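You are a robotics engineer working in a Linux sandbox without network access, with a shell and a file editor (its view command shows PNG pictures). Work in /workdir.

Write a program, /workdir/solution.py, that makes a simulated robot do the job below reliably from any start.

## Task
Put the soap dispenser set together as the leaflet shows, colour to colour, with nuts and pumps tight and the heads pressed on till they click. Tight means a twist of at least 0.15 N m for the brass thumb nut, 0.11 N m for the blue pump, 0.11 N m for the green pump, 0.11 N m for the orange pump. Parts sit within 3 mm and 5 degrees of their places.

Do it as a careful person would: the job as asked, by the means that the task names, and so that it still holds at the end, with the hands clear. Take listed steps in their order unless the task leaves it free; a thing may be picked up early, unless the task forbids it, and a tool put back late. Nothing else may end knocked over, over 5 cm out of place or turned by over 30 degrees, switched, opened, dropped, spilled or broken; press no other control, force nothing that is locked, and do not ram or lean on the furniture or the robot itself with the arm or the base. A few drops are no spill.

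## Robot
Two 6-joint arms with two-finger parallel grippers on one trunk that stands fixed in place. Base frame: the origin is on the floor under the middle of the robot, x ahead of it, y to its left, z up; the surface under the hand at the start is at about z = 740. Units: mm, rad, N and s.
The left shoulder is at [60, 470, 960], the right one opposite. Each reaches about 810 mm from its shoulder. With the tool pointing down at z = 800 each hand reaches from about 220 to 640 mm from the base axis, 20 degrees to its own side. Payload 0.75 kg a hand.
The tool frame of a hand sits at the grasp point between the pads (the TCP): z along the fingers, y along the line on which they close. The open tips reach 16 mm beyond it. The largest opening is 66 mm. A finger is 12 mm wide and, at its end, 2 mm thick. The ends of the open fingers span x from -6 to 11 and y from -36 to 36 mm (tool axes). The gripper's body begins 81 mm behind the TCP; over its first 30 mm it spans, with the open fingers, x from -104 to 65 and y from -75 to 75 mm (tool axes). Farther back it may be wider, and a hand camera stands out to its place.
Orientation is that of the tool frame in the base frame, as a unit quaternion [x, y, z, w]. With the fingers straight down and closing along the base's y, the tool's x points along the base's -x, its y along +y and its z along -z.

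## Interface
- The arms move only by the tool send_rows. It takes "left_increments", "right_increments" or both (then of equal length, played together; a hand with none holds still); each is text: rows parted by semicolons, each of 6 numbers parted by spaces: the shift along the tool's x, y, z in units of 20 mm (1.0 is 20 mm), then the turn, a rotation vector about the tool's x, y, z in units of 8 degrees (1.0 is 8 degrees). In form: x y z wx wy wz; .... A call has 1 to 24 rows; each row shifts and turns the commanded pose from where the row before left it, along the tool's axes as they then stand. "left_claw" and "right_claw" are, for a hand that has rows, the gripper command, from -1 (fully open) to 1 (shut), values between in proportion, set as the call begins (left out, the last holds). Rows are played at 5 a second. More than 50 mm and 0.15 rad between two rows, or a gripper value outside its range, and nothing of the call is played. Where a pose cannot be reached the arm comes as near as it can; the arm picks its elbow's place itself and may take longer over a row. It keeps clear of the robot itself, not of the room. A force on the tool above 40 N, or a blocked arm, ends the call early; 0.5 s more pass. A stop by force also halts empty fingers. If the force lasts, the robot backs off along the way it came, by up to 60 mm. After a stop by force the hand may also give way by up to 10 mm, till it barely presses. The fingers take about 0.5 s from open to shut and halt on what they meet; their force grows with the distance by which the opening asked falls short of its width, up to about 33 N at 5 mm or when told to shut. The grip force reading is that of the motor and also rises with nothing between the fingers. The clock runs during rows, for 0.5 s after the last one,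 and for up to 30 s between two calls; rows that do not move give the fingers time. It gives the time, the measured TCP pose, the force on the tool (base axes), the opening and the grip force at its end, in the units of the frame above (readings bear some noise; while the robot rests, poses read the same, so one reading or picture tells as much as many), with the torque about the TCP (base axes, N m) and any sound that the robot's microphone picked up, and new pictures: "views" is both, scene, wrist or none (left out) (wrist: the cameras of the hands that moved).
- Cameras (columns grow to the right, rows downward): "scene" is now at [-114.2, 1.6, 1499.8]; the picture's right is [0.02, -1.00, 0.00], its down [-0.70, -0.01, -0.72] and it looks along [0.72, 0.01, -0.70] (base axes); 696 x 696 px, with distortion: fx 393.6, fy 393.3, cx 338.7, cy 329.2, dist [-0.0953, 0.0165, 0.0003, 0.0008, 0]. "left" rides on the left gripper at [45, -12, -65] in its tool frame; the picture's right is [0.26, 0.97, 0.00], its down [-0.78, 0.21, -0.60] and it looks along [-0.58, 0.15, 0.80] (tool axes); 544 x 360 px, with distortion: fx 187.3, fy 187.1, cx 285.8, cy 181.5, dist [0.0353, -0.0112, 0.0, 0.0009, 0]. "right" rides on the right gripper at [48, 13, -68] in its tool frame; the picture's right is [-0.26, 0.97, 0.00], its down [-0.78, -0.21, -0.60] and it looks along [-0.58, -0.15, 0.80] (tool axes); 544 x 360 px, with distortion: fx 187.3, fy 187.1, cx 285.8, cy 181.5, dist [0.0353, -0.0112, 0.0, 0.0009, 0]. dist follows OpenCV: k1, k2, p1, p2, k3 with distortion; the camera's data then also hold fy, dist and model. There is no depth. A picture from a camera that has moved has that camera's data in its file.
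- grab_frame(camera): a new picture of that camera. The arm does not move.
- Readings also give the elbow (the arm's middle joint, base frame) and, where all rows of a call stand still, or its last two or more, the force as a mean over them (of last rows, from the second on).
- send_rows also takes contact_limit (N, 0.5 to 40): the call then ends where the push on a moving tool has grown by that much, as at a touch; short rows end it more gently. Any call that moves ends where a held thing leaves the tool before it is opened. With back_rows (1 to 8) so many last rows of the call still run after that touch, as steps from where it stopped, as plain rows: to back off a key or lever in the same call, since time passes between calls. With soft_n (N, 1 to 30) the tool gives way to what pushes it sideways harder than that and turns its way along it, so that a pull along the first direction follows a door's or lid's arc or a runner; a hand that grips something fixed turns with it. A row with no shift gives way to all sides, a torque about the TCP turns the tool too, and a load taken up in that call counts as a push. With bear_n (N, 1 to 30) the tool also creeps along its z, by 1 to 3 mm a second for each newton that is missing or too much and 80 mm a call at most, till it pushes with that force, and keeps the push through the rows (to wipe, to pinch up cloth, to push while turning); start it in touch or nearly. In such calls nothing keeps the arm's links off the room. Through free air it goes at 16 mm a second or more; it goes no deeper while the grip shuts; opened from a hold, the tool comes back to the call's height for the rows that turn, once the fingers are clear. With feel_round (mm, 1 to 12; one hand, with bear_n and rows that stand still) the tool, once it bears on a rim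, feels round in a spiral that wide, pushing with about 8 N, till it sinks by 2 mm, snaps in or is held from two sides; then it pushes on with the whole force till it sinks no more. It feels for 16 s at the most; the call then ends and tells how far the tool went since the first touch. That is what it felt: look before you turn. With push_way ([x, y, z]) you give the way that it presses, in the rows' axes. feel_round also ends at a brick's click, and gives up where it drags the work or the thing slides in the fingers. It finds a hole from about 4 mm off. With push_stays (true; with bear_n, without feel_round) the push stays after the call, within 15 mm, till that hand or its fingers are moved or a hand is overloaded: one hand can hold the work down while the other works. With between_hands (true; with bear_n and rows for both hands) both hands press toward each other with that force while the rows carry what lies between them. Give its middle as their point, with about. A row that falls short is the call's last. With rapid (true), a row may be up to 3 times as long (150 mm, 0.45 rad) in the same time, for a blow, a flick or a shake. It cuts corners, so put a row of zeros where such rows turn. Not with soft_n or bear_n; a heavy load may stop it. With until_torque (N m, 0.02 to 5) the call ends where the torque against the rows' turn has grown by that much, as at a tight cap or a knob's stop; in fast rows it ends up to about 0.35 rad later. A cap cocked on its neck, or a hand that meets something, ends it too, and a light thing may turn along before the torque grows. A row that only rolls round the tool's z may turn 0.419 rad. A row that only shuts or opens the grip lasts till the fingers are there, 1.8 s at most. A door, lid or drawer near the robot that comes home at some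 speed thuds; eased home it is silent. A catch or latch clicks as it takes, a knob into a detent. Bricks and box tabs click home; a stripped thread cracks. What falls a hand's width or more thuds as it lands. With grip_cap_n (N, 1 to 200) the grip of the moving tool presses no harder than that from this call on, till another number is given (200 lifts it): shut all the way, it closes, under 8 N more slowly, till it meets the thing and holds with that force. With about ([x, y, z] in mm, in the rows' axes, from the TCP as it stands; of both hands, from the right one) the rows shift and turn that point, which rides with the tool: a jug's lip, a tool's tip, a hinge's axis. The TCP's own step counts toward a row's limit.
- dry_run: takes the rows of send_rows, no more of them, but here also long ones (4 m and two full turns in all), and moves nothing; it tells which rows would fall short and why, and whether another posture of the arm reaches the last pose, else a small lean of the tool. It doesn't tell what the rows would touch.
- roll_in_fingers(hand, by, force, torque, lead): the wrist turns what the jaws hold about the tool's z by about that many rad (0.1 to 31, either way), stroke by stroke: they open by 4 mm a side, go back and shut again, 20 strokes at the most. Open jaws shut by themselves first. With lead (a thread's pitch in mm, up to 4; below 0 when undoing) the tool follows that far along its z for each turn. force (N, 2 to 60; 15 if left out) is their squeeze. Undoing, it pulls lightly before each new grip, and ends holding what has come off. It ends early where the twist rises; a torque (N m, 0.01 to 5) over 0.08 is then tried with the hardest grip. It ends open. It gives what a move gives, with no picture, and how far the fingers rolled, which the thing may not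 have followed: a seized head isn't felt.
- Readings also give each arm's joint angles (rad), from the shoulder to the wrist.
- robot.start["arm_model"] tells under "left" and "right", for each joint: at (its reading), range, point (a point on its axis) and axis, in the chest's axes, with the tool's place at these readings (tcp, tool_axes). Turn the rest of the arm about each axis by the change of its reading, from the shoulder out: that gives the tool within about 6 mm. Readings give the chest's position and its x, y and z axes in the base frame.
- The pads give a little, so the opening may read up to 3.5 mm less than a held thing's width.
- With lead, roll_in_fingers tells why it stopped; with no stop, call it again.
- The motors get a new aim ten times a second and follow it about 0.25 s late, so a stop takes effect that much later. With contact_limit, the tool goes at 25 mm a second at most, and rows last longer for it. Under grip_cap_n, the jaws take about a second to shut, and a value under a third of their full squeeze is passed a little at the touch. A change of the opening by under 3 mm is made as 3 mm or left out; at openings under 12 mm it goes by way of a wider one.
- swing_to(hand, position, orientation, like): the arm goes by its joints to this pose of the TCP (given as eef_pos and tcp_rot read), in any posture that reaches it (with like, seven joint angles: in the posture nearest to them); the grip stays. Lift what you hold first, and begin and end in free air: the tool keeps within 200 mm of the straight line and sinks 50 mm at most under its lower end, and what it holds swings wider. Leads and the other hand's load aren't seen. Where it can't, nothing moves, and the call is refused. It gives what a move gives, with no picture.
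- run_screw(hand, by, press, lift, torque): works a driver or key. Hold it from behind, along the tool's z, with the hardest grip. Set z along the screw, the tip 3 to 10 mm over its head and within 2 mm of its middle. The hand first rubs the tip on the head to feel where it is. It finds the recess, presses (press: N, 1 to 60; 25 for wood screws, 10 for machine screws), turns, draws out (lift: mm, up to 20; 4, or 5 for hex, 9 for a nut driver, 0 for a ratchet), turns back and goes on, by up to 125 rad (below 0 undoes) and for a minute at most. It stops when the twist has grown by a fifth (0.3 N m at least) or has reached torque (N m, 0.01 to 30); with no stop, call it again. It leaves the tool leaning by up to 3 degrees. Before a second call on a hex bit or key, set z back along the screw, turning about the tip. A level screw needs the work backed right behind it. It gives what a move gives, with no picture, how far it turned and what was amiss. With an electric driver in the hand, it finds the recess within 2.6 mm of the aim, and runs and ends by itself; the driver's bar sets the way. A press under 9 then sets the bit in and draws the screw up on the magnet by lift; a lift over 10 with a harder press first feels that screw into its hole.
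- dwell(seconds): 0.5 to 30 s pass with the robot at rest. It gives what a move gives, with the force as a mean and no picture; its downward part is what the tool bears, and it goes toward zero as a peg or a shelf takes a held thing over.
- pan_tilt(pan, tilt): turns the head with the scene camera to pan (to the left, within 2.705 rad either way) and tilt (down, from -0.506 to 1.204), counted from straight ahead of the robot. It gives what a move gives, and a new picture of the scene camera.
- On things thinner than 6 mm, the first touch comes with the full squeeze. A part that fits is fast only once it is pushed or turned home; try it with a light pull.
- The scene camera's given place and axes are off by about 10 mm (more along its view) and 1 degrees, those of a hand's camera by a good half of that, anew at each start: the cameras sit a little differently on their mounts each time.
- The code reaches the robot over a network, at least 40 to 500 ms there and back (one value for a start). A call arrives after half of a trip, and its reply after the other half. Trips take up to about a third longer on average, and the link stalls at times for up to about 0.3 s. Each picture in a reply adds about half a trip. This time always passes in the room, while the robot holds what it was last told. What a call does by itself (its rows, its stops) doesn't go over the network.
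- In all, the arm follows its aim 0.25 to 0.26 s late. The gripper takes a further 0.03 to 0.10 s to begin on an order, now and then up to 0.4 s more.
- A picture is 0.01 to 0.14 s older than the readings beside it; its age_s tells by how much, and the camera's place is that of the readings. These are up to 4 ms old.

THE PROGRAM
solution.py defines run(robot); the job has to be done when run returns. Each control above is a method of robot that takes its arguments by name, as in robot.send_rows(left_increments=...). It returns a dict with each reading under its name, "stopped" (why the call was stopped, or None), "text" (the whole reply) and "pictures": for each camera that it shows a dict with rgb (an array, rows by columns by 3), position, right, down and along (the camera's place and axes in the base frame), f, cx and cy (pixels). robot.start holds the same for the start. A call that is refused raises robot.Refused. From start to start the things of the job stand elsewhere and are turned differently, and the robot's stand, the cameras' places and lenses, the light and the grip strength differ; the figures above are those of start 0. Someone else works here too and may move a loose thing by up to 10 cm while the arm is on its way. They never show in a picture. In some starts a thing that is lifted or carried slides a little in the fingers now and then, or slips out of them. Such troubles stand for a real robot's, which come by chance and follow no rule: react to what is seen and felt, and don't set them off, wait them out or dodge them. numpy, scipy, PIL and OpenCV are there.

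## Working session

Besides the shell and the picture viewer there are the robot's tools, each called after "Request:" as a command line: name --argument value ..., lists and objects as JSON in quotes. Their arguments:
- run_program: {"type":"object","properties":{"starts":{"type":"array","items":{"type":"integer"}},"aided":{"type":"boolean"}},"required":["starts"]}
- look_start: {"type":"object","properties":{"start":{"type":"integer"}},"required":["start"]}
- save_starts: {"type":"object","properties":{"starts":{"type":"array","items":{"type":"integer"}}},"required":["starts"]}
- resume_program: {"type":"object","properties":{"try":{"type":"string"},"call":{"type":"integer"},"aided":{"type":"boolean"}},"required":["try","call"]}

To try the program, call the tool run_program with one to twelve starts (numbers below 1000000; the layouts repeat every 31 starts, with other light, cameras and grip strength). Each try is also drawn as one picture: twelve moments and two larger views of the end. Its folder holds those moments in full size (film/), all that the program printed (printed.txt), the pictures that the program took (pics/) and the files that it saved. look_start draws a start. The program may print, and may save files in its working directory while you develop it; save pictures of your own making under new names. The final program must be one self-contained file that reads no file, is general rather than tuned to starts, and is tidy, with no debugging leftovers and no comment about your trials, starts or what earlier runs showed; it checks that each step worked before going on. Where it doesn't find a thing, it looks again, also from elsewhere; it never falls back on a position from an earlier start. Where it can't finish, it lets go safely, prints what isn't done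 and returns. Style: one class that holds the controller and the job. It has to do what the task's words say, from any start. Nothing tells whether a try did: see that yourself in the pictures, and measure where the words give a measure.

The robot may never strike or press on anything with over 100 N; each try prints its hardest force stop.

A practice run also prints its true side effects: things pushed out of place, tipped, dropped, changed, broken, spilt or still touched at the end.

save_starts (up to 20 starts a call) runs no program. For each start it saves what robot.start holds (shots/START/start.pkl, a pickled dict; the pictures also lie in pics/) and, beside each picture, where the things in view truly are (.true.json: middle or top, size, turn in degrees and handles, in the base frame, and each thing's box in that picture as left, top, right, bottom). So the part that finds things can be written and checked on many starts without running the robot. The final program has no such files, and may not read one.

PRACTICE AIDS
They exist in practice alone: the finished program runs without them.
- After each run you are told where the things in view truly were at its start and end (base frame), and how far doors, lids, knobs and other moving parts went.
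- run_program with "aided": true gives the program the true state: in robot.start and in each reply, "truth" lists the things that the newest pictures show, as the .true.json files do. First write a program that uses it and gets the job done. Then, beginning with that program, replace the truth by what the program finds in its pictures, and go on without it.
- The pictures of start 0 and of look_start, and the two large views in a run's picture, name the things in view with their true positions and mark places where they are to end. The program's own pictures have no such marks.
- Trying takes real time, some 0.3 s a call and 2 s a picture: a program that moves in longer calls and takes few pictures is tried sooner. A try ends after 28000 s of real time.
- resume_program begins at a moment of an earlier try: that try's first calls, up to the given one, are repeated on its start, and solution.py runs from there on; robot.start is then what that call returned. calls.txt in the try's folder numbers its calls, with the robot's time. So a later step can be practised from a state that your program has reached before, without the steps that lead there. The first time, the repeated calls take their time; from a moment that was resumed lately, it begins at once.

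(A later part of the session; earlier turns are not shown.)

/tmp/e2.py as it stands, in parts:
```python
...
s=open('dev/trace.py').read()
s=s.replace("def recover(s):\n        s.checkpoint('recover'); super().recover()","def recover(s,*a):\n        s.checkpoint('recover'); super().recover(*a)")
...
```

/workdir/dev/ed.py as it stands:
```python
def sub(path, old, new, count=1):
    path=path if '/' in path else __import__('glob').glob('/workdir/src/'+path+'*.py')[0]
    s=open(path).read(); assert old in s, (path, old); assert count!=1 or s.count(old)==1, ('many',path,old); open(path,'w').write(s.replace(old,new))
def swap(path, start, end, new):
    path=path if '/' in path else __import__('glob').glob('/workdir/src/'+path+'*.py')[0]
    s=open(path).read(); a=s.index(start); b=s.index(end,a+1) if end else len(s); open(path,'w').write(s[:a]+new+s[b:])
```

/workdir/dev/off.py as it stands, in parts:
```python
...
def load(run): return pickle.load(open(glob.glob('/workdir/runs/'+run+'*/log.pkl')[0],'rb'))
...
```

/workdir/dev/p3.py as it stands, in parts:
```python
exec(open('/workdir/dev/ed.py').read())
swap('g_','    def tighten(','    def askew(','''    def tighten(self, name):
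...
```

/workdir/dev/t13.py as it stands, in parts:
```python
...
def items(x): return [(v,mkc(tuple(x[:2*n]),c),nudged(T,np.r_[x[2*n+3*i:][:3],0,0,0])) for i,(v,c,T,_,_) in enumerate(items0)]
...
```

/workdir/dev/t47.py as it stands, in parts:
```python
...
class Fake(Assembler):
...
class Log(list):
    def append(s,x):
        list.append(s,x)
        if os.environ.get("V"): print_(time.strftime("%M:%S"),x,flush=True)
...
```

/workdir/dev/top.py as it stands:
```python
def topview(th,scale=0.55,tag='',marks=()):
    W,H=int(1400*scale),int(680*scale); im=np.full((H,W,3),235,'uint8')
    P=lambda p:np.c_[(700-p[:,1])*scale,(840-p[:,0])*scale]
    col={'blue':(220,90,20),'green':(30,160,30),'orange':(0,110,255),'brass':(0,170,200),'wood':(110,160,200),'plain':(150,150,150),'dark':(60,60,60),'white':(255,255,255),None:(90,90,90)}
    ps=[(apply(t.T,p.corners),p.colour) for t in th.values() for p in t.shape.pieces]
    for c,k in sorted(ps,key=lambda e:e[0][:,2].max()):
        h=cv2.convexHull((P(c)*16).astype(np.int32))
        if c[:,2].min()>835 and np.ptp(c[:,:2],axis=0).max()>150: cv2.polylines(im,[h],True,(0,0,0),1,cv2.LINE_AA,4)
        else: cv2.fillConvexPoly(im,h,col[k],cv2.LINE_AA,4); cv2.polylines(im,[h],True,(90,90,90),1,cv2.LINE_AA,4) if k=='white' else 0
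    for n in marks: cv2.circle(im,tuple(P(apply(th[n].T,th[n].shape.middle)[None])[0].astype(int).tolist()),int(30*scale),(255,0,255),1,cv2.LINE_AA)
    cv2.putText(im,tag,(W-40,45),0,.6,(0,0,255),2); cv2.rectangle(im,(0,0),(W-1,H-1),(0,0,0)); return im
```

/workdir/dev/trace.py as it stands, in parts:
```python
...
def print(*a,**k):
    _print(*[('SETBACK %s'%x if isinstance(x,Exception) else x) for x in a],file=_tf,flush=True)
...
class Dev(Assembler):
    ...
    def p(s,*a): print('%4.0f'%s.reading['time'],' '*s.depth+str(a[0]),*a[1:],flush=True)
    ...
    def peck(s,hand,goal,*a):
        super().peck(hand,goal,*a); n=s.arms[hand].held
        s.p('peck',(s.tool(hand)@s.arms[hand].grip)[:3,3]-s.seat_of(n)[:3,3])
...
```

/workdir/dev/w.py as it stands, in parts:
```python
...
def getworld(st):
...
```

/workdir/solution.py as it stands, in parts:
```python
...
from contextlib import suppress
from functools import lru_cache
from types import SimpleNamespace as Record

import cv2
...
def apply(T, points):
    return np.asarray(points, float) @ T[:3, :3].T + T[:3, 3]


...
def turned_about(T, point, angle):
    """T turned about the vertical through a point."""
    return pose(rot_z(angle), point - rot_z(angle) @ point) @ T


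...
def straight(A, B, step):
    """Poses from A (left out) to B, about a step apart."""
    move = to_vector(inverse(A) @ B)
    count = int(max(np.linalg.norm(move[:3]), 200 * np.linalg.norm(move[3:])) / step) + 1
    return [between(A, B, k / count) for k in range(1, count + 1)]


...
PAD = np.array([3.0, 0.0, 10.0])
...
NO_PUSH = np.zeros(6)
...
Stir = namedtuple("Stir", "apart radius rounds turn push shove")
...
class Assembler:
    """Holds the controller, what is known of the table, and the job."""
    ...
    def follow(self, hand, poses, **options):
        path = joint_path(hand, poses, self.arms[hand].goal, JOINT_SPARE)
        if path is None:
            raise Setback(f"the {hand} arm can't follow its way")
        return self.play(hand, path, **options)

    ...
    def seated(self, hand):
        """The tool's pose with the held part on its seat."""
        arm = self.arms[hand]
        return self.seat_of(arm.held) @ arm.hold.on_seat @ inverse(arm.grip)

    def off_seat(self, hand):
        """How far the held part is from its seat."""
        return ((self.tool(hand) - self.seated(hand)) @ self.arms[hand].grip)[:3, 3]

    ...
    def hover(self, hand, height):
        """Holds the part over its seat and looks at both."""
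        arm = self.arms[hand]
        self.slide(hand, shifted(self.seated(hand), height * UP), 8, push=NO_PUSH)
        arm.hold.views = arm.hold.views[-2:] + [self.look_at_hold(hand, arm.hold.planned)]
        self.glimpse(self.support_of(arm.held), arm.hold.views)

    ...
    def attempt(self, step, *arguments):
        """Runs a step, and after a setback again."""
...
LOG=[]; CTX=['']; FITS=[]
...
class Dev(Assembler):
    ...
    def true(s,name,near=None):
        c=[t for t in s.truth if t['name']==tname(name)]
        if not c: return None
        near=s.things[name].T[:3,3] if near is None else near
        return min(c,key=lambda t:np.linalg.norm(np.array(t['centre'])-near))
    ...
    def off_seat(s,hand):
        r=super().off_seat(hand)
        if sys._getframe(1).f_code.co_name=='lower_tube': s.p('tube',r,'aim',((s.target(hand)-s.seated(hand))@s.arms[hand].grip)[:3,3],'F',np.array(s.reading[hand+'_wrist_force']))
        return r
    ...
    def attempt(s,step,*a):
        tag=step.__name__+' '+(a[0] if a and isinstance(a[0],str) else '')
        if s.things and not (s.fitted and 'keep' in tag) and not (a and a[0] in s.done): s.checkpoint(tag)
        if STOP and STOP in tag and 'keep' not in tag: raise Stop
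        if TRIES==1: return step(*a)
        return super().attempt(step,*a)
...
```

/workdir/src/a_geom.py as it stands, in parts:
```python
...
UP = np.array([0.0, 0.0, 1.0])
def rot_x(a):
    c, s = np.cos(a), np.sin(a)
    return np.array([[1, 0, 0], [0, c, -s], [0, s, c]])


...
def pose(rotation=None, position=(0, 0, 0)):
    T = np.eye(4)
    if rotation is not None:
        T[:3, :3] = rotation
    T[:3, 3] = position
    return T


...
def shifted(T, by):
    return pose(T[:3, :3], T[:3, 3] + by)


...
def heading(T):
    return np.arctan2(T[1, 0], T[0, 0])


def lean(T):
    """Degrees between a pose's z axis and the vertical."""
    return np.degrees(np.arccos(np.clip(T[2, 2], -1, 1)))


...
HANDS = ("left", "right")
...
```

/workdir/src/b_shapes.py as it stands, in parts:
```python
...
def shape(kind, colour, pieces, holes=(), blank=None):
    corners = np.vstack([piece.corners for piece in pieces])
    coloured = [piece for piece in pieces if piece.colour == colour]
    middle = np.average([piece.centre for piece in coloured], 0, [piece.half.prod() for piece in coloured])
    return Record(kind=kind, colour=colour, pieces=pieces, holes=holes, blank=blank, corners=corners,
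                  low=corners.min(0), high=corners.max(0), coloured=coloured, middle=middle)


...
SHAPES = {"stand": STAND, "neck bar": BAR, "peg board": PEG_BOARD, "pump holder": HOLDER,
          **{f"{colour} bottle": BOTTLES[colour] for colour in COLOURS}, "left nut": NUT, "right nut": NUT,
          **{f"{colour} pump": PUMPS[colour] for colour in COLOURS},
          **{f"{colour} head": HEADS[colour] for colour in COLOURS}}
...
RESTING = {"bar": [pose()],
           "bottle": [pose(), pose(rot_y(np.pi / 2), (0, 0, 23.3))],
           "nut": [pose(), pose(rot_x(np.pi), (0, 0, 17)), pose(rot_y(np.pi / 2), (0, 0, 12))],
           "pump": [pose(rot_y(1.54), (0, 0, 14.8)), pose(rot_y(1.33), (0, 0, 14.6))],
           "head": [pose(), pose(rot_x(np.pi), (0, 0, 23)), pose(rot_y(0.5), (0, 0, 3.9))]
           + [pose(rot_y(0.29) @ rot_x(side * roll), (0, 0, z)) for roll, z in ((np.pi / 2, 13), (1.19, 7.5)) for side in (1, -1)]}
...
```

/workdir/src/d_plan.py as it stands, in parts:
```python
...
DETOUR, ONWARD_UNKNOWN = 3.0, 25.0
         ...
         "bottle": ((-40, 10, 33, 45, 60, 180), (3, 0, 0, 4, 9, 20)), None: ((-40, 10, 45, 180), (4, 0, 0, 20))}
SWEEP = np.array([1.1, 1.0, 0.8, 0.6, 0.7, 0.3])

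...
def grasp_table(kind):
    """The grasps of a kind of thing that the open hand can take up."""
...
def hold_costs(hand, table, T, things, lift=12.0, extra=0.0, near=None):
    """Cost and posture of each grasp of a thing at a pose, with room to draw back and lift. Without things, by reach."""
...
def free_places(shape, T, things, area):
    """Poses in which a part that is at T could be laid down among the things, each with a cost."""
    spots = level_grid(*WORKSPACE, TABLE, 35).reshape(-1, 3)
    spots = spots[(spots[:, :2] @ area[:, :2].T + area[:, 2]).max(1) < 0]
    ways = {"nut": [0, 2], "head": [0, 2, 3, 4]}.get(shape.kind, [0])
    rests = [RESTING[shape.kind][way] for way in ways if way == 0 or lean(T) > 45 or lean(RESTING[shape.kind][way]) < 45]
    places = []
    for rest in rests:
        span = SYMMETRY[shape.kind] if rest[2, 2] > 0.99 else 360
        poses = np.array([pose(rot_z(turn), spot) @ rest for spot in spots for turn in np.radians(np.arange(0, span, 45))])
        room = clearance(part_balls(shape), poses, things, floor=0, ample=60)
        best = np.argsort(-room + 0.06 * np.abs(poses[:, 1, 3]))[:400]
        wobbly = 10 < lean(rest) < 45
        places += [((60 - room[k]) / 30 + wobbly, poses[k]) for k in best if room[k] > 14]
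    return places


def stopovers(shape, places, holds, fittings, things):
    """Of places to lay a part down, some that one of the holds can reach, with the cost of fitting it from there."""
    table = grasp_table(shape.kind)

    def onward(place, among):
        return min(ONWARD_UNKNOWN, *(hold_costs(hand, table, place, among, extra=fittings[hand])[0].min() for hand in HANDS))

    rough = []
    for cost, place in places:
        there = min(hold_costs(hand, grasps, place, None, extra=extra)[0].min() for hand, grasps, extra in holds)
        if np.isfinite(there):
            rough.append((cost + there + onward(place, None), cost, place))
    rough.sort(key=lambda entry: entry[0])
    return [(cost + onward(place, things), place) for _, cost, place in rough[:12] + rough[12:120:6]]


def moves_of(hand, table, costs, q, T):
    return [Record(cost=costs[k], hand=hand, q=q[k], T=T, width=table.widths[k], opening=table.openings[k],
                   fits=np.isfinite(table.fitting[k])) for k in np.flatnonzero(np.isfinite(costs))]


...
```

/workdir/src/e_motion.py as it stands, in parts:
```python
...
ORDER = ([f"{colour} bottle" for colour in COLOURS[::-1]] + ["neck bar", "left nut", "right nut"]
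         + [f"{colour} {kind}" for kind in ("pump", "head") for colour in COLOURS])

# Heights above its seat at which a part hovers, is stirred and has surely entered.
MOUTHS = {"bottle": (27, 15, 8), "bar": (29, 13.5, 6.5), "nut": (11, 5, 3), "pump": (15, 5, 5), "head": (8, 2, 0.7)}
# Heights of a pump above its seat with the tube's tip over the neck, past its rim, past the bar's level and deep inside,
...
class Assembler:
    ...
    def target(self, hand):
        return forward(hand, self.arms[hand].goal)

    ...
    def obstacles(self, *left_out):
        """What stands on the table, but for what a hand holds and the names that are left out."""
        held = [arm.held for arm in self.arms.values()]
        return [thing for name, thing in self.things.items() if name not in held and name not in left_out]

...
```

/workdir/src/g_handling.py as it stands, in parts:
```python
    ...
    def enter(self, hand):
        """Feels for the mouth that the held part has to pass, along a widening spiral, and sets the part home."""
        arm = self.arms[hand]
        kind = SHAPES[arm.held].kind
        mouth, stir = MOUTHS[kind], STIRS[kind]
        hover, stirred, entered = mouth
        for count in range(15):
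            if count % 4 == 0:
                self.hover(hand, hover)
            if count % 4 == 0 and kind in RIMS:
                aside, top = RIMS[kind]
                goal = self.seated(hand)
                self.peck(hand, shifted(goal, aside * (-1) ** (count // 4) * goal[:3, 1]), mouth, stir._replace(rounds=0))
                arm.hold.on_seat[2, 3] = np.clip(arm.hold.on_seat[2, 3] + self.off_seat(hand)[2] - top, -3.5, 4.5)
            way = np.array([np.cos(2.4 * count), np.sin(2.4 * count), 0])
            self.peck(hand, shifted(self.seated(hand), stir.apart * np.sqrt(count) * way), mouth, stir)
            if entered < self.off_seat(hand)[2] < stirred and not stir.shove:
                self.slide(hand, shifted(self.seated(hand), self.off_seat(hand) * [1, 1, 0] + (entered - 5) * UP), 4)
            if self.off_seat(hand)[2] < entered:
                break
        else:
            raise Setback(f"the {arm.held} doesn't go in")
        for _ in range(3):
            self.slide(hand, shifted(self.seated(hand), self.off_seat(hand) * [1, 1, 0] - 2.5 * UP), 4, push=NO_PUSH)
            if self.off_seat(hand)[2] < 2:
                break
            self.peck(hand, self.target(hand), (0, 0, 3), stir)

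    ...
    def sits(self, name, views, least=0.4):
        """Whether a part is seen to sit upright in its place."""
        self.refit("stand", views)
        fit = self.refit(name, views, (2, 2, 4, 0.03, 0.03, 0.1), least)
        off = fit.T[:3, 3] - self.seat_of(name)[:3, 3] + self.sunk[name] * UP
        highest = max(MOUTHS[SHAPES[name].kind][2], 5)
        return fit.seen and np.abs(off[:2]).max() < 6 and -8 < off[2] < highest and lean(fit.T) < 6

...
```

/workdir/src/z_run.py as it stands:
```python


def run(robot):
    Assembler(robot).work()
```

```bash
cd /workdir && cat mk.py dev/trace.py dev/s.sh dev/w.sh; ls dev
```

```text
#!/usr/bin/env python3
"""mk.py [KEY=val ...] [from=RUN:tagpart] : builds the traced solution.py;  mk.py final : the plain one"""
import sys,glob,base64,zlib,re
src=''.join(open(f).read() for f in sorted(glob.glob('/workdir/src/[a-y]_*.py')))
if sys.argv[1:]==['final']: open('/workdir/solution.py','w').write(src+open('/workdir/src/z_run.py').read()); sys.exit()
head='\n'; tail=''
for a in sys.argv[1:]:
    k,v=a.split('=',1)
    if k=='from':
        run,tag=v.split(':'); d=glob.glob('/workdir/runs/'+run+'*')[0]; f=sorted(glob.glob(d+'/state_*'+tag+'*.pkl'))[0]; t=float(f.split('state_')[1].split('_')[0])
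        calls=[l.split() for l in open(d+'/calls.txt')]; n=[c[0] for c in calls if c[0].isdigit() and abs(float(c[1])-t)<.11]
        print('resume',d.split('/')[-1],'call',n,f.split('/')[-1]); head+='STATE=%r\n'%base64.b64encode(zlib.compress(open(f,'rb').read()))
    elif k=='with': tail+=open(v).read()
    else: head+='%s=%s\n'%(k,v)
open('/workdir/solution.py','w').write(src+head+open('/workdir/dev/trace.py').read()+tail)

import sys, pickle, time, traceback, base64, zlib
np.set_printoptions(suppress=True,linewidth=200,precision=1)
_print=print; _tf=open('trace.txt','w')
def print(*a,**k):
    _print(*[('SETBACK %s'%x if isinstance(x,Exception) else x) for x in a],file=_tf,flush=True)
STATE=globals().get('STATE'); STOP=globals().get('STOP'); TRIES=globals().get('TRIES',1); SHOTS=globals().get('SHOTS',())
SHN={id(v):k for k,v in {**SHAPES,'leaflet':LEAFLET,'rest':REST}.items()}
SHI={**SHAPES,'leaflet':LEAFLET,'rest':REST}
LOG=[]; CTX=['']; FITS=[]
def tname(n):
    c,k=(n.split()+[''])[:2]
    return {'bottle':c+' dispenser bottle','nut':'brass thumb nut','head':c+' pump head'}.get(k,{'stand':'dispenser stand','rest':'bar rest'}.get(n,n))
def wrapfit(f,tag):
    def g(views,shape,*a,**k):
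        fit=f(views,shape,*a,**k)
        if CTX[0]: FITS.append((tag,fit.share,fit.swell))
        if CTX[0] and ('all' in SHOTS or shape.kind in SHOTS or (fit.share<.4 and CTX[0]!='near')):
            v=views if tag=='grip' else views[-1]; c=Record(**vars(v)); c.layers={}; c.match=None; c.rgb=v.rgb.clip(0,255).round().astype('uint8')
            LOG.append(dict(tag=tag,ctx=CTX[0],view=c,shape=SHN.get(id(shape),'stand'),T=fit.T,share=fit.share,args=[x for x in a if isinstance(x,np.ndarray)],time=CTX[1]))
        return fit
    return g
fit_grip=wrapfit(fit_grip,'grip'); _fit_part=fit_part
class Stop(Exception): pass
class Dev(Assembler):
    def __init__(s,robot):
        super().__init__(robot); s.truth=[]; s.t0=time.time(); s.depth=0; s.calls=0
        if STATE:
            d=pickle.loads(zlib.decompress(base64.b64decode(STATE)))
            for t in d['things'].values(): t.shape=SHI[t.shape]
            vars(s).update(d)
            for t in s.things.values(): t.T[:3,:3]=Rotation.from_matrix(t.T[:3,:3]).as_matrix()
    def p(s,*a): print('%4.0f'%s.reading['time'],' '*s.depth+str(a[0]),*a[1:],flush=True)
    def note(s,r):
        if r.get('truth'): s.truth=r['truth']
        if 'time' in r:
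            ex=[l for l in r['text'].split('\n') if ('leant' in l or 'heard' in l or 'touch' in l)]
            if ex: print('     !',*ex)
        return super().note(r)
    def true(s,name,near=None):
        c=[t for t in s.truth if t['name']==tname(name)]
        if not c: return None
        near=s.things[name].T[:3,3] if near is None else near
        return min(c,key=lambda t:np.linalg.norm(np.array(t['centre'])-near))
    def err(s,name):
        t=s.true(name)
        if t is None: return '?'
        th=s.things[name]; sh=STAND if th.shape.kind=='stand' else th.shape
        return '%s l%.0f/%s'%(apply(th.T,(sh.low+sh.high)/2)-t['centre'],lean(th.T),t['tilt'])
    def rel(s,name):
        t,st=s.true(name),s.true('stand')
        if t is None or st is None: return '?'
        R=rot_z(np.radians(st['yaw']+90)); return '%s yaw %s tilt %s stand %s %s'%(R.T@(np.array(t['centre'])-st['centre'])+[0,-SEATS[name][0],63],t['yaw']-st['yaw'],t['tilt'],st['centre'][:2],st['yaw'])
    def checkpoint(s,tag):
        d={k:v for k,v in vars(s).items() if k not in('robot','reading','truth','t0','depth','calls')}
        d['things']={k:Record(**{**vars(t),'shape':SHN[id(t.shape)]}) for k,t in s.things.items()}
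        pickle.dump(d,open('state_%07.1f_%s.pkl'%(s.reading['time'],tag.replace(' ','_')),'wb'))
    def measure_grip(s,hand,view):
        CTX[:]=['grip',s.reading['time']]; a=s.arms[hand]; g=a.grip; n=a.held; FITS.append(('',0,0))
        try: super().measure_grip(hand,view)
        finally:
            CTX[0]=''; d=to_vector(pose(None,-PAD)@a.grip@inverse(g)@pose(None,PAD))
            s.p('grip %.2f/%.1f gap %.1f'%(*FITS[-1][1:],s.gap(hand)),'d',d[:3],np.degrees(d[3:]).round(),'err',s.err(n))
    def refit(s,name,views,*a,**k):
        global fit_part
        CTX[:]=['near' if name!=getattr(s,'subject','') and name!='stand' else 'refit',s.reading['time']]; fit_part=wrapfit(_fit_part,'part'); T=s.things[name].T
        try: ok=super().refit(name,views,*a,**k)
        finally: CTX[0]=''; fit_part=_fit_part
        if not getattr(s,'quiet',0) or not ok.seen: s.p('refit',name,'%.2f/%.1f'%FITS[-1][1:],'d',s.things[name].T[:3,3]-T[:3,3],'err',s.err(name))
        return ok
    def peck(s,hand,goal,*a):
        super().peck(hand,goal,*a); n=s.arms[hand].held
        s.p('peck',(s.tool(hand)@s.arms[hand].grip)[:3,3]-s.seat_of(n)[:3,3])
    def off_seat(s,hand):
        r=super().off_seat(hand)
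        if sys._getframe(1).f_code.co_name=='lower_tube': s.p('tube',r,'aim',((s.target(hand)-s.seated(hand))@s.arms[hand].grip)[:3,3],'F',np.array(s.reading[hand+'_wrist_force']))
        return r
    def swing_round(s,hand,axis,angle,*a,**o):
        r=super().swing_round(hand,axis,angle,*a,**o)
        if 'until_torque' in o and (s.reading['stopped'] or o['until_torque']>SNUG) or not s.quiet or 0: s.p('turn %.0f/%.0f %s gap %.1f/%.0f'%(np.degrees(r),np.degrees(angle),o.get('until_torque',''),s.gap(hand),s.reading[hand+'_finger_force']),s.rel(s.subject),(s.true(s.subject.split()[0]+' bottle') or {}).get('yaw',''))
        return r
    def attempt(s,step,*a):
        tag=step.__name__+' '+(a[0] if a and isinstance(a[0],str) else '')
        if s.things and not (s.fitted and 'keep' in tag) and not (a and a[0] in s.done): s.checkpoint(tag)
        if STOP and STOP in tag and 'keep' not in tag: raise Stop
        if TRIES==1: return step(*a)
        return super().attempt(step,*a)
    def search(s,name):
        try: super().search(name)
        except Setback as e:
            s.nf=getattr(s,'nf',0)+('to be found' in str(e))
            if s.nf>1: print(e); raise Stop
            raise
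        s.p('found',name,s.err(name))
    def recover(s,*a):
        s.checkpoint('recover'); super().recover(*a)
    def survey(s):
        if not s.homes: super().survey()
    def keep_in_reach(s,name):
        if not s.fitted: super().keep_in_reach(name)
    def fit(s,name):
        if name not in s.done: super().fit(name); s.p('DONE',name,s.rel(name),'bottle',(s.true(name.split()[0]+' bottle') or {}).get('yaw',''),'real %.0f'%(time.time()-s.t0))
def mv(m): return '%s c%.0f w%d tilt%.0f e%.2f%s'%(m.hand,m.cost,m.width,180-lean(forward(m.hand,m.q)),m.q[2],' turn%.0f'%np.degrees(m.angle) if hasattr(m,'angle') else '')
def traced(name):
    f=getattr(Dev,name)
    def g(s,*a,**k):
        s.p(name.upper(),*[x if isinstance(x,(str,int)) else mv(x) for x in a if isinstance(x,(str,int)) or hasattr(x,'cost')]); s.depth+=1
        if a and isinstance(a[0],str) and a[0] in s.things: s.subject=a[0]
        q=getattr(s,'quiet',0); s.quiet=name=='tighten'
        try: return f(s,*a,**k)
        finally: s.depth-=1; s.quiet=q
    g.__name__=name; setattr(Dev,name,g)
for n in ('peek','reach_for','seat','lower_tube','lay_down','tighten','press_on','face_front','search','make_way','recover','leave','press','drag','put_back'):
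    if hasattr(Dev,n): traced(n)
def run(robot):
    x=Dev(robot)
    try: x.work()
    except Stop: pass
    except Exception: print(''.join(traceback.format_exc().splitlines(True)[-9:]))
    finally:
        _print(len(x.done),'done; real %.0f'%(time.time()-x.t0)); x.checkpoint('end'); pickle.dump(LOG[-150:],open('log.pkl','wb'))
#!/bin/bash
# s.sh RUN.. : setbacks and endings
for r in "$@"; do for d in /workdir/runs/${r}_*; do echo "== $(basename $d) done $(grep -c ' DONE' $d/trace.txt) last $(grep -E '^ *[0-9]+ ' $d/trace.txt | tail -1 | awk '{print $1}')"
awk '/^ *[0-9]+ /{t=$1} /^ *[0-9]+ +(REACH_FOR|SEAT|LAY_DOWN|TIGHTEN|PRESS_ON|DRAG|SEARCH|LEAVE)/{c=$2" "$3" "$4} /SETBACK|Error|^ +! /{print "  ",t,c,"|",substr($0,1,130)}' $d/trace.txt | grep -v 'heard: snap' | head -${N:-8}; done; done
#!/bin/bash
# w.sh RUN_START t0 t1 [width]
awk -v a=$2 -v b=$3 '/^ *[0-9]+ /{t=$1} t>=a && t<=b' /workdir/runs/$1*/trace.txt | cut -c1-${4:-140}
ba.py
cal.py
ctl.py
e1.py
e10.py
e11.py
e12.py
e13.py
e14.py
e15.py
e16.py
e17.py
e18.py
e19.py
e2.py
e20.py
e21.py
e22.py
e23.py
e24.py
e25.py
e3.py
e4.py
e5.py
e6.py
e7.py
e8.py
e9.py
ed.py
f1.py
fitk.py
fitshape.py
getcal.py
kin.py
lab.py
lint.py
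off.py
ortho.py
p.py
p1.py
p2.py
p3.py
pumps.pkl
s.sh
s1.py
s2.py
s3.py
sh.py
show.py
t1.py
t10.py
t11.py
t12.py
t13.py
t14.py
t15.py
t16.py
t17.py
t18.py
t19.py
t2.py
t20.py
t21.py
t22.py
t23.py
t24.py
t25.py
t26.py
t27.py
t3.py
t30.py
t31.py
t32.py
t33.py
t34.py
t35.py
t36.py
t37.py
t38.py
t39.py
t4.py
t40.py
t41.py
t42.py
t43.py
t44.py
t45.py
t46.py
t47.py
t5.py
t6.py
t7.py
t8.py
t9.py
top.py
trace.py
tv.py
v.py
vis.py
w.py
w.sh
x1.py
x2.py
x3.py
x4.py
x5.py
x6.py
xlib.py
```

```bash
cd /workdir && diff <(sed -n '/def peck/,/def seat(/p' bak/src_ctx11/g_handling.py) <(sed -n '/def peck/,/def seat(/p' src/g_handling.py); grep -n "STIRS\|MOUTHS" bak/src_ctx11/e_motion.py; for r in runs/061_* runs/063_* runs/057_* runs/055_*; do echo $r $(awk '/> seat.*neck bar/{f=1} f&&/peck/{n++} /< seat|let_go/{if(f){exit}} END{print n}' $r/trace.txt); done; grep -n "neck bar" runs/063_start135/trace.txt | head -20
```

```text
3c3
<         hover, stirred, entered = mouth
---
>         hover, stirred, _ = mouth
12c12
<         poses += [stops[-1]] * 2 if stir.shove else straight(stops[-1], shifted(goal, min(entered - 3, stirred) * UP), 3)
---
>         poses += [stops[-1]] * 2 if stir.shove else straight(stops[-1], shifted(goal, (stirred - 3) * UP), 3)
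56c56
<             self.peck(hand, shifted(self.seated(hand), np.sqrt(count) * way), mouth, stir)
---
>             self.peck(hand, shifted(self.seated(hand), stir.apart * np.sqrt(count) * way), mouth, stir)
14:MOUTHS = {"bottle": (27, 15, 8), "bar": (29, 13.5, 6.5), "nut": (11, 5, 3), "pump": (15, 5, 5), "head": (8, 2, 0.7)}
22:STIRS = {"bottle": Stir(2.0, 1, 0.04, 0, 0), "bar": Stir(1.2, 1, 0.008, 0, 0), "nut": Stir(2.5, 2, 0, 2.5, 3),
runs/061_start103
runs/061_start104
runs/061_start105
runs/061_start117
runs/061_start118
runs/061_start121
runs/061_start122
runs/061_start123
runs/063_start124
runs/063_start128
runs/063_start132
runs/063_start135
runs/063_start136
runs/063_start137
runs/063_start152
runs/063_start153
runs/057_start116
runs/057_start86
runs/057_start87
runs/057_start88
runs/057_start89
runs/057_start90
runs/057_start91
runs/057_start92
runs/055_start78
runs/055_start79
runs/055_start80
runs/055_start81
runs/055_start82
runs/055_start83
runs/055_start84
runs/055_start85
99: 535 REACH_FOR neck bar right c3 w42 tilt33 e1.27
100: 542  refit neck bar 0.81/0.1 d [0.1 1.3 0.1] err [1.7 2.3 0.5] l0/0
101: 544  refit neck bar 0.82/0.1 d [ 0.1 -0.1  0.2] err [1.9 2.1 0.7] l0/0
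105: 550 SEAT neck bar right c1 w42 tilt33 e1.01
133:SETBACK the neck bar doesn't go in
134: 638 RECOVER neck bar
139: 684  SEARCH neck bar
140: 720   found neck bar [ 1.6  1.1 -0.5] l0/0
141: 720 REACH_FOR neck bar right c6 w42 tilt18 e1.04
142: 727  refit neck bar 0.85/0.1 d [0.  0.5 0.9] err [1.6 1.5 0.3] l0/0
143: 729  refit neck bar 0.87/0.1 d [-0.  -0.1  0.3] err [1.6 1.4 0.7] l0/0
147: 737 SEAT neck bar right c4 w42 tilt18 e0.65
158: 771  LEAVE right neck bar
160: 774   refit neck bar 0.76/-0.0 d [0.  1.5 0.4] err [2.2 1.1 1.2] l0/0
161: 774 DONE neck bar [  1.   1. 110.] yaw 0.0 tilt 0 stand [518.0, -50.0] -90.0 bottle  real 1038
```

```bash
cd /workdir && for r in runs/052_* runs/054_* runs/055_* runs/057_* runs/061_* runs/063_*; do echo $r $(awk '/SEAT neck bar/{f=1} f&&/ peck/{n++} /DONE neck bar/{exit} END{print n}' $r/trace.txt); done | tr '\n' ';' | sed 's/runs\///g'; echo; sed -n 99,161p runs/063_start135/trace.txt | cut -c1-130; cat dev/x6.py
```

```text
052_start62 1;052_start63 4;052_start64 1;052_start65 1;052_start66 1;052_start67 1;052_start69 4;052_start70 8;054_start68 9;054_start71 1;054_start72 2;054_start73 8;054_start74 1;054_start75 1;054_start76 1;054_start77 28;055_start78 1;055_start79 1;055_start80 1;055_start81 1;055_start82 4;055_start83 1;055_start84 1;055_start85 5;057_start116 2;057_start86;057_start87 5;057_start88 2;057_start89 2;057_start90 5;057_start91 1;057_start92 4;061_start103 1;061_start104;061_start105 1;061_start117 1;061_start118 5;061_start121 1;061_start122 5;061_start123 1;063_start124 22;063_start128 3;063_start132;063_start135 19;063_start136 1;063_start137 1;063_start152 23;063_start153 45;
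 535 REACH_FOR neck bar right c3 w42 tilt33 e1.27
 542  refit neck bar 0.81/0.1 d [0.1 1.3 0.1] err [1.7 2.3 0.5] l0/0
 544  refit neck bar 0.82/0.1 d [ 0.1 -0.1  0.2] err [1.9 2.1 0.7] l0/0
 544  refit rest 0.66/-0.2 d [-0.4  1.  -0.2] err [0.  6.8 0.1] l0/0
 548 grip 0.70/0.1 gap 41.4 d [-0.8  0.1  0.7] [-0.  0.  0.] err [1.8 1.6 0.6] l0/0
 550 grip 0.90/0.1 gap 41.4 d [-0.1  0.   0.1] [ 0. -0. -0.] err [1.6 2.  0.5] l0/0
 550 SEAT neck bar right c1 w42 tilt33 e1.01
 554  grip 0.36/-0.0 gap 41.4 d [ 0.1  0.  -0.1] [-0.  0.  0.] err [1.6 1.7 0.1] l1/1
 554  PEEK right stand
 557   grip 0.36/0.0 gap 41.4 d [ 0.1  0.  -0.1] [-0. -0.  0.] err [2.4 1.4 0.7] l1/1
 558  refit stand 0.78/-0.1 d [ 0.7  0.9 -0.5] err [ 1.5  1.3 -0.4] l0/0
 561  grip 0.42/0.0 gap 41.4 d [-0.2 -0.   0.2] [ 0.  0. -0.] err [ 1.9  1.6 -0. ] l0/1
 561  refit stand 0.78/-0.1 d [-0.   0.1 -0. ] err [ 1.5  1.4 -0.5] l0/0
 565  peck [ 1.9  1.3 17.4]
 570  peck [ 0.8  1.1 15.7]
 575  peck [ 2.3  0.8 18.3]
 579  peck [ 3.   6.2 23.1]
 581  grip 0.41/-0.0 gap 41.4 d [-0.   0.  -0.3] [-0.  1.  0.] err [2.3 1.2 0.5] l1/1
 581  refit stand 0.78/-0.1 d [-0.  0. -0.] err [ 1.5  1.4 -0.5] l0/0
 586  peck [-0.8  1.3 17.5]
 590  peck [ 4.1  0.1 19. ]
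 595  peck [ 1.   7.2 23.5]
 600  peck [ 0.1 -1.4 16.2]
 602  grip 0.40/-0.0 gap 41.4 d [-0.   0.  -0.1] [0. 1. 0.] err [1.6 1.1 0.6] l1/1
 602  refit stand 0.00/0.0 d [0. 0. 0.] err [ 1.5  1.4 -0.5] l0/0
 606  peck [ 4.8  3.6 23.2]
 611  peck [ 0.7  4.7 21.8]
 616  peck [ 3.3 -0.2 19.9]
 621  peck [ 3.3  6.2 23.6]
 623  grip 0.28/-0.4 gap 41.4 d [0. 0. 0.] [0. 0. 0.] err [2.5 0.9 0.2] l1/1
 623  refit stand 0.00/0.0 d [0. 0. 0.] err [ 1.5  1.4 -0.5] l0/0
 627  peck [-1.3 -0.8 16. ]
 632  peck [ 6.   3.9 22.4]
 636  peck [-0.3  7.6 22.2]
SETBACK the neck bar doesn't go in
 638 RECOVER neck bar
 640  SEARCH stand
 669   found stand [ 1.5  1.3 -0.7] l0/0
 669 LAY_DOWN right right c13 w42 tilt35 e1.30
 676  grip 0.89/0.1 gap 41.4 d [-0.4  0.  -0.2] [-0.  1.  0.] err [1.3 1.7 0.7] l1/1
 684  SEARCH neck bar
 720   found neck bar [ 1.6  1.1 -0.5] l0/0
 720 REACH_FOR neck bar right c6 w42 tilt18 e1.04
 727  refit neck bar 0.85/0.1 d [0.  0.5 0.9] err [1.6 1.5 0.3] l0/0
 729  refit neck bar 0.87/0.1 d [-0.  -0.1  0.3] err [1.6 1.4 0.7] l0/0
 729  refit rest 0.68/-0.3 d [0.4 0.3 0.1] err [-0.6  6.1  0.2] l0/0
 735 grip 0.75/0.1 gap 41.4 d [-0.1  0.1 -0.3] [-0.  0.  0.] err [1.8 1.6 0.9] l0/0
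 737 grip 0.77/0.2 gap 41.4 d [-0.   0.   0.2] [ 0. -0. -0.] err [1.6 2.1 0.7] l1/1
 737 SEAT neck bar right c4 w42 tilt18 e0.65
 741  grip 0.48/0.2 gap 41.4 d [ 0.1 -0.  -0. ] [-0. -0.  0.] err [ 2.   1.5 -0.2] l0/0
 741  PEEK right stand
 744   grip 0.51/0.2 gap 41.4 d [-0.1 -0.  -0. ] [ 0.  0. -0.] err [ 1.6  1.3 -0. ] l1/1
 746  refit stand 0.87/0.2 d [ 0.8 -0.   0. ] err [ 2.2  1.3 -0.7] l0/0
 748  grip 0.49/0.1 gap 41.4 d [ 0.4  0.3 -0.7] [-0.  0.  0.] err [2.  1.3 0.6] l1/1
 748  refit stand 0.87/0.2 d [ 0.  0. -0.] err [ 2.2  1.3 -0.7] l0/0
 753  peck [ 1.7  1.2 19.4]
 758  peck [ 1.8  2.8 23.3]
 762  peck [-0.1 -1.2 10.4]
 768  peck [1.3 1.1 1.5]
 771  LEAVE right neck bar
 774   refit stand 0.64/0.1 d [ 0.3 -0.7  1.2] err [2.9 0.6 0.5] l0/0
 774   refit neck bar 0.76/-0.0 d [0.  1.5 0.4] err [2.2 1.1 1.2] l0/0
 774 DONE neck bar [  1.   1. 110.] yaw 0.0 tilt 0 stand [518.0, -50.0] -90.0 bottle  real 1038
def run(robot):
    x=Dev(robot); name='orange bottle'; VS=[]
    x.free_hands(); x.floor=TABLE+120
    th=x.things[name]
    for centre,reach,count in [(apply(th.T,th.shape.middle)[:2],(130,130),5),(*WORKSPACE,11)]:
        vs=x.view_area(centre,reach,count); out=[]
        for v in vs:
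            c=Record(**vars(v)); c.layers={}; c.rgb=v.rgb.clip(0,255).round().astype('uint8'); out.append(c)
        VS.append((centre,reach,out))
    pickle.dump((VS,x.truth),open('log.pkl','wb')); x.checkpoint('end')
```

```bash
cd /workdir && cat /tmp/a.py; cat dev/t47.py; cat dev/w.py | head -40; grep -n "green head" runs/063_start136/trace.txt | grep -v refit | head -30 | cut -c1-140
```

```text
import sys; sys.argv=['x','1']
exec(open('/workdir/dev/t47.py').read().split('from multiprocessing')[0])
x=Fake(getworld(12),np.random.default_rng(1012))
for k,T in pickle.load(open('/tmp/w12.pkl','rb')).items(): x.things[k].T=T
x.fitted=ORDER[:-2]
name='green head'; th=x.things[name]; tab=grasp_table('head'); print(lean(th.T),len(tab.costs))
for things in (x.obstacles(name,'orange head'),x.obstacles(name)):
    t0=time.time(); mv=x.ranked(pick_moves(th.shape,th.T,x.goals(name),things,None,x.area)); print(len(mv),[(round(m.cost,1),m.width) for m in mv[:8]], first_free(mv,th.shape,things) is not None,time.time()-t0)
# offline whole-job planner test with noise: t47.py SEED LAYOUT..
exec(open('/workdir/dev/w.py').read())
import time,traceback
class Fake(Assembler):
    def __init__(s,th,rng):
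        s.rng=rng; s.things=th; s.arms={h:Record(held=None,grip=None,hold=None) for h in HANDS}; s.fitted=[]; s.failed=[]; s.dragged={}; s.lost=set(); s.searched=set()
        s.fast=set(); s.done=[]; s.sunk=dict.fromkeys(ORDER,0.); s.log=Log(); s.robot=Record(Refused=KeyError); s.trying=None
        g=np.r_[rng.normal(0,3),rng.normal(0,4),0]
        for n,t in th.items(): t.T=shifted(t.T,g); s.jog(n,1,.005)
        s.homes={n:t.T for n,t in th.items()}; s.area=ConvexHull([apply(t.T,t.shape.middle)[:2] for t in s.obstacles('leaflet')]).equations
    def jog(s,n,d,a): s.things[n].T=nudged(s.things[n].T,np.r_[s.rng.normal(0,d,2),0,0,0,s.rng.normal(0,a)])
    def drag(s,name,m):
        f=s.things[name]; r=[k for k in ORDER if k not in s.fitted and rides_on(f,s.things[k])]; T=f.T
        goal=nudged(between(T,m.goal,s.rng.uniform(.75,1.05)),np.r_[s.rng.normal(0,1.5,2),0,0,0,s.rng.normal(0,.015)]); mo=goal@inverse(T)
        s.log.append('DRAG %s %s %.0f'%(name.split()[-1],(goal-T)[:2,3].round(),np.degrees(heading(mo))))
        s.place(name,goal); s.homes[name]=goal
        for k in r: s.things[k].T=mo@s.things[k].T
    def survey(s): pass
    def search(s,name): s.searched.add(name); s.lost.discard(name); s.jog(name,.7,.005)
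    def free_hands(s): pass
    def park(s,h): pass
    def pick_up(s,name,m):
        s.trying=m; a=s.arms[m.hand]; a.held=name; a.grip=inverse(m.grasp); a.hold=Record(move=m)
        if m.cost>15: s.log.append('pick %s c%.0f w%d'%(name,m.cost,m.width))
    def lay_down(s,hand,m):
        a=s.arms[hand]; n=a.held; s.log.append(('lay ' if m else 'LAYBACK ')+n); m=m or a.hold.move; s.things[n].T=m.T; a.held=None; s.jog(n,3,.05)
    def seat(s,name,m):
        s.arms[m.hand].held=None; s.fitted.append(name); s.things[name].T=m.T
        if m.cost>8: s.log.append('seat %s c%.0f'%(name,m.cost))
    def tighten(s,name):
        m=s.best_turn(name,[-LONG_STROKE]); s.fast.add(name)
        if m.cost>9: s.log.append('turn %s c%.0f t%.0f a%.0f'%(name,m.cost,180-lean(forward(m.hand,m.q)),np.degrees(m.angle)))
    def press_on(s,name): s.best_turn(name,[.2,-.2]); s.fast.add(name)
    def face_front(s,name): s.best_turn(name,[s.askew(name)+.2])
print_=print
import os
class Log(list):
    def append(s,x):
        list.append(s,x)
        if os.environ.get("V"): print_(time.strftime("%M:%S"),x,flush=True)
def one(n):
    t0=time.time(); x=Fake(getworld(n),np.random.default_rng(1000*int(sys.argv[1])+n))
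    globals()['print']=lambda *a:x.log.append('!'+str(a[0]))
    try: x.work()
    except Exception: x.log.append(traceback.format_exc()[-600:])
    print_(n,'t%.0f'%(time.time()-t0),'; '.join(x.log).replace('orange','o').replace('green','g').replace('blue','b'),flush=True)
from multiprocessing import Pool
with Pool(2) as p: p.map(one,list(map(int,sys.argv[2:])),1)
exec(open('/workdir/dev/off.py').read())
exec(open('/workdir/dev/top.py').read())
def getworld(st):
    Wd=pickle.load(open('/workdir/worlds/%d.pkl'%st,'rb')); th={}
    sh={'stand':STAND,'leaflet':LEAFLET,'neck bar':BAR,'peg board':PEG_BOARD,'pump holder':HOLDER}
    for n,T in Wd.items():
        c=n.split()[0]
        if n in sh: th[n]=Record(shape=sh[n],T=T)
        elif 'nut' in n: th[n]=Record(shape=NUT,T=T)
        elif 'bottle' in n: th[c+' bottle']=Record(shape=BOTTLES[c],T=T)
        elif 'head' in n: th[c+' head']=Record(shape=HEADS[c],T=T)
        else: th[n]=Record(shape=PUMPS[c],T=T)
    a,b=sorted([th.pop('nut1'),th.pop('nut2')],key=lambda t:-t.T[1,3]); th['left nut'],th['right nut']=a,b
    th['rest']=Record(shape=REST,T=up(th['neck bar'].T,-16)); return th
def goals(th,n):
    T=th['stand'].T@pose(None,(0,*SEATS[n]))
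    return [(abs(wrap(a,360))/120,T@pose(rot_z(np.radians(180+a)))) for a in range(0,360,30)] if 'head' in n else [(0,T)]
def desc(m):
    if m is None: return 'NONE'
    tool=forward(m.hand,m.q); return '%s%s %.0f w%d t%d'%(m.hand[0],'' if m.direct else '+',m.cost,m.width,180-lean(tool))
def area_of(th): return ConvexHull([apply(t.T,t.shape.middle)[:2] for n,t in th.items() if n!='leaflet']).equations
1: 249 SEARCH green head
2: 298  found green head [-7.2 -3.3  0.5] l180/180
444:2674 MAKE_WAY green head
445:2674  SEARCH green head
446:2703   found green head [-7.3 -3.   1.8] l180/180
447:2703 MAKE_WAY green head
459:2764 MAKE_WAY green head
468:2822 MAKE_WAY green head
475:2907 MAKE_WAY green head
488:SETBACK the green head can't be got at
489:2971 RECOVER green head
490:2975 MAKE_WAY green head
503:3072 REACH_FOR green head right c20 w16 tilt50 e1.87
511:3127  SEARCH green head
512:3147   found green head [-8.2 -3.7  0.3] l90/90
513:3147 REACH_FOR green head right c10 w6 tilt2 e2.29
522:3194  SEARCH green head
523:3211   found green head [-7.6 -4.2 -0.1] l90/90
524:3211 REACH_FOR green head right c10 w6 tilt2 e2.25
530:3234 SEAT green head right c20 w6 tilt91 e1.07
547:3283  LEAVE right green head
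550:3288 PRESS_ON green head
551:3288  REACH_FOR green head left c2 w26 tilt10 e1.19 turn11
559:3316  LEAVE left green head
562:3320 FACE_FRONT green head
563:3320  REACH_FOR green head left c3 w26 tilt0 e0.97 turn-130
582:3360  LEAVE left green head
585:3365 DONE green head [-10.9  -1.1 153. ] yaw 1.0 tilt 3 stand [455.0, 100.0] -96.0 bottle 80.0 real 3651
```

```bash
cd /workdir && export OMP_NUM_THREADS=1 OPENBLAS_NUM_THREADS=1 && cat > /tmp/b.py <<'E'
import sys; sys.argv=['x','1']
exec(open('/workdir/dev/t47.py').read().split('from multiprocessing')[0])
x=Fake(getworld(12),np.random.default_rng(1012))
for k,T in pickle.load(open('/tmp/w12.pkl','rb')).items(): x.things[k].T=T
x.fitted=ORDER[:-2]
name='green head'; th=x.things[name]; tab=grasp_table('head'); 
for k,t in x.things.items():
    if k not in x.fitted: print(k,t.T[:3,3].round(),np.degrees(heading(t.T)).round(),lean(t.T).round())
things=x.obstacles(name,'orange head')
from collections import Counter
for hand in HANDS:
    c,q=hold_costs(hand,tab,th.T,things); ok=np.isfinite(c)
    tilt=np.array([180-lean(th.T@p[0]) for p in tab.poses]).round(-1)
    print(hand,ok.sum(),sorted(Counter(zip(tab.widths[ok].tolist(),tilt[ok].tolist())).items()))
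    if not ok.any(): continue
    places=free_places(th.shape,th.T,things,x.area); print(len(places),Counter(round(lean(p)) for _,p in places))
    t0=time.time()
    for L in (0,29,90):
        P=[p for _,p in places if abs(lean(p)-L)<8][::4]
        r=np.array([[hold_costs(hand,tab,p,tt,40,c+tab.costs)[0].min() for tt in (None,[],things)] for p in P])
        print(L,len(P),np.isfinite(r).sum(0),r.min(0).round(1),time.time()-t0)
E
python /tmp/b.py
```

```text
stand [464.  93. 740.] -1.0 0.0
leaflet [707. 134. 741.] -0.0 0.0
peg board [ 305. -159.  740.] -25.0 0.0
pump holder [ 466. -236.  741.] 1.0 0.0
green head [ 280. -309.  765.] -23.0 180.0
orange head [ 299. -357.  741.] 67.0 0.0
rest [275. 122. 739.] -6.0 0.0
left 0 []
right 242 [((10, 0.0), 16), ((10, 10.0), 12), ((10, 20.0), 6), ((16, 0.0), 18), ((16, 10.0), 18), ((16, 20.0), 16), ((16, 30.0), 8), ((16, 40.0), 5), ((16, 50.0), 3), ((16, 60.0), 2), ((26, 0.0), 36), ((26, 10.0), 28), ((26, 20.0), 25), ((26, 30.0), 17), ((26, 40.0), 15), ((26, 50.0), 5), ((48, 0.0), 12)]
1600 Counter({90: 800, 0: 400, 29: 400})
0 100 [0 0 0] [inf inf inf] 0.12954163551330566
29 100 [0 0 0] [inf inf inf] 0.25162768363952637
90 200 [23  0  0] [3.8 inf inf] 0.5834131240844727
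```

```bash
cd /workdir && export OMP_NUM_THREADS=1 OPENBLAS_NUM_THREADS=1 && python - <<'E'
exec(open('dev/ed.py').read())
sub('d','''    ways = {"nut": [0, 2], "head": [0, 2, 3, 4]}.get(shape.kind, [0])
    rests = [RESTING[shape.kind][way] for way in ways if way == 0 or lean(T) > 45 or lean(RESTING[shape.kind][way]) < 45]
    places = []
    for rest in rests:
''','''    places = []
    for rest in RESTING[shape.kind][:1] + [rest for rest in HALFWAY.get(shape.kind, ()) if lean(T) > 45 or lean(rest) < 45]:
''')
sub('d','''SWEEP = np.array(''','''# Other ways than upright in which a part may be laid down, while it is being turned over.
HALFWAY = {"nut": RESTING["nut"][2:], "head": [RESTING["head"][2]] + [pose(rot_x(side * np.pi / 2), 14 * UP) for side in (1, -1)]}
SWEEP = np.array(''')
sub('e','''# Heights above its seat at which a part hovers, is stirred and has surely entered.
MOUTHS = {"bottle": (27, 15, 8), "bar": (29, 13.5, 6.5), "nut": (11, 5, 3), "pump": (15, 5, 5), "head": (8, 2, 0.7)}''',
'''# Heights above its seat at which a part hovers, is stirred, is lowered to after that, and has surely entered.
Mouth = namedtuple("Mouth", "hover stirred lowered entered")
MOUTHS = {"bottle": Mouth(27, 15, 12, 8), "bar": Mouth(29, 13.5, 3.5, 6.5), "nut": Mouth(11, 5, 5, 3),
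          "pump": Mouth(15, 5, 2, 5), "head": Mouth(8, 2, 2, 0.7)}''')
sub('g','''        hover, stirred, _ = mouth
        start, above = self.target(hand), shifted(goal, hover * UP)
        stops = [start, shifted(start, max(above[2, 3] - start[2, 3], 0) * UP), above, shifted(goal, stirred * UP)]''',
'''        start, above = self.target(hand), shifted(goal, mouth.hover * UP)
        stops = [start, shifted(start, max(above[2, 3] - start[2, 3], 0) * UP), above, shifted(goal, mouth.stirred * UP)]''')
sub('g','shifted(goal, (stirred - 3) * UP), 3)','shifted(goal, mouth.lowered * UP), 3)')
sub('g','        hover, stirred, entered = mouth\n','        hover, stirred, _, entered = mouth\n')
sub('g','self.peck(hand, self.target(hand), (0, 0, 3), stir)','self.peck(hand, self.target(hand), Mouth(0, 0, -3, 0), stir)')
sub('g','highest = max(MOUTHS[SHAPES[name].kind][2], 5)','highest = max(MOUTHS[SHAPES[name].kind].entered, 5)')
E
python /tmp/b.py | tail -4; python /tmp/a.py; V=1 timeout 500 python dev/t47.py 1 12 23
```

```text
1600 Counter({90: 800, 0: 400, 29: 400})
0 100 [0 0 0] [inf inf inf] 0.11687707901000977
29 100 [0 0 0] [inf inf inf] 0.2344682216644287
90 200 [47 42 15] [3.  5.2 5.3] 0.6881091594696045
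179.90645346143978 2588
3 [(np.float64(15.7), np.int64(16)), (np.float64(17.2), np.int64(16)), (np.float64(17.3), np.int64(16))] True 3.0882678031921387
1 [(np.float64(17.2), np.int64(16))] True 2.940063238143921
07:02 DRAG holder [-16.  -9.] 1
07:04 lay green pump
07:08 lay orange pump
07:13 lay blue pump
07:15 turn orange pump c10 t30 a-142
07:22 pick green pump c19 w4
07:23 lay blue head
07:24 lay green pump
07:25 turn green pump c10 t36 a-123
07:28 pick green head c17 w16
07:30 lay green head
07:32 lay orange pump
07:36 !The set is put together.
12 t46 DRAG holder [-16.  -9.] 1; lay g pump; lay o pump; lay b pump; turn o pump c10 t30 a-142; lay b head; pick g head c17 w16; lay g head; !The set is put together.
07:44 lay green head
07:50 !The set is put together.
23 t60 pick g pump c19 w4; lay g pump; turn g pump c10 t36 a-123; lay o pump; lay g head; !The set is put together.
```

```bash
cd /workdir && export OMP_NUM_THREADS=1 OPENBLAS_NUM_THREADS=1 && python - <<'E'
exec(open('dev/ed.py').read())
swap('d','def stopovers(','def moves_of(','''def stopovers(shape, places, holds, fittings, things):
    """Of places to lay a part down, some that one of the holds can reach, with the cost of fitting it from there."""
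    table = grasp_table(shape.kind)

    def there(place, among):
        return min(hold_costs(hand, grasps, place, among, extra=extra)[0].min() for hand, grasps, extra in holds)

    def onward(place, among):
        return min(ONWARD_UNKNOWN, *(hold_costs(hand, table, place, among, extra=fittings[hand])[0].min() for hand in HANDS))

    rough = [(there(place, None), cost, place) for cost, place in places]
    rough = sorted((entry for entry in rough if np.isfinite(entry[0])), key=lambda entry: sum(entry[:2]) + onward(entry[2], None))
    free = (entry for entry in rough[:12] + rough[12:120:6] + rough[120::2] if np.isfinite(there(entry[2], things)))
    return [(cost + onward(place, things), place) for _, cost, place in islice(free, 30)]


''')
sub('a','from functools import lru_cache\n','from functools import lru_cache\nfrom itertools import islice\n')
E
grep -n "def moves_of" src/d_plan.py; python /tmp/a.py
cat > dev/x7.py <<'E'

VAR={'A':(Mouth(29,13.5,3.5,6.5),Stir(1,1.2,1,.008,0,0)),'B':(Mouth(29,14.5,3.5,6.5),Stir(1,3,2,.025,0,0)),
     'C':(Mouth(29,5,3.5,6.5),Stir(1,3,1,.025,0,0)),'D':None,'E':None}
def spiral(s,hand,goal,top,end,radius,turn,n):
    start,above=s.target(hand),shifted(goal,29*UP)
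    stops=[start,shifted(start,max(above[2,3]-start[2,3],0)*UP),above,shifted(goal,top*UP)]
    poses=[T for a,b,step in zip(stops,stops[1:],(6,8,3)) for T in straight(a,b,step)]
    for k in range(1,n+1):
        a=k*np.pi/4; r=min(k/5,1,(n-k)/2)
        poses.append(shifted(turned_about(goal,apply(goal,PAD),turn*r*np.sin(1.5*a)),np.r_[radius*r*np.cos(a),radius*r*np.sin(a),top+(end-top)*k/n]))
    s.follow(hand,poses,push=NO_PUSH)
class Exp(Dev):
    def enter(s,hand):
        if s.arms[hand].held!='neck bar': return super().enter(hand)
        rng=np.random.default_rng(int(s.reading['time']*10))
        for count in range(60):
            if count%2==0: s.hover(hand,29)
            if count%5==0: off=rng.normal(0,.7,3)*[1,1,0]; order=rng.permutation(list(VAR))
            v=order[count%5]; goal=shifted(s.seated(hand),off); T0=s.things['stand'].T
            if v=='D': spiral(s,hand,goal,17,3,2.5,.02,18)
            elif v=='E': spiral(s,hand,goal,17,3,4,.035,18)
            else: Assembler.peck(s,hand,goal,*VAR[v])
            s.p('EXP',v,*s.off_seat(hand).round(1),*off[:2].round(1),*np.round(s.reading[hand+'_wrist_force'],1),*(s.true('stand') or {'centre':[0,0]})['centre'][:2])
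        raise Stop
def run(robot):
    x=Exp(robot)
    try:
        x.attempt(x.survey)
        for name in ORDER[:4]: x.attempt(x.fit,name)
    except Stop: pass
    except Exception: print(''.join(traceback.format_exc().splitlines(True)[-9:]))
    finally: pickle.dump(LOG[-150:],open('log.pkl','wb'))
E
./mk.py TRIES=6 with=dev/x7.py && python -c "import ast;ast.parse(open('solution.py').read())"
```

```text
285:def moves_of(hand, table, costs, q, T):
179.90645346143978 2588
3 [(np.float64(15.7), np.int64(16)), (np.float64(17.2), np.int64(16)), (np.float64(17.3), np.int64(16))] True 3.217665910720825
1 [(np.float64(17.2), np.int64(16))] True 2.674787759780884
```

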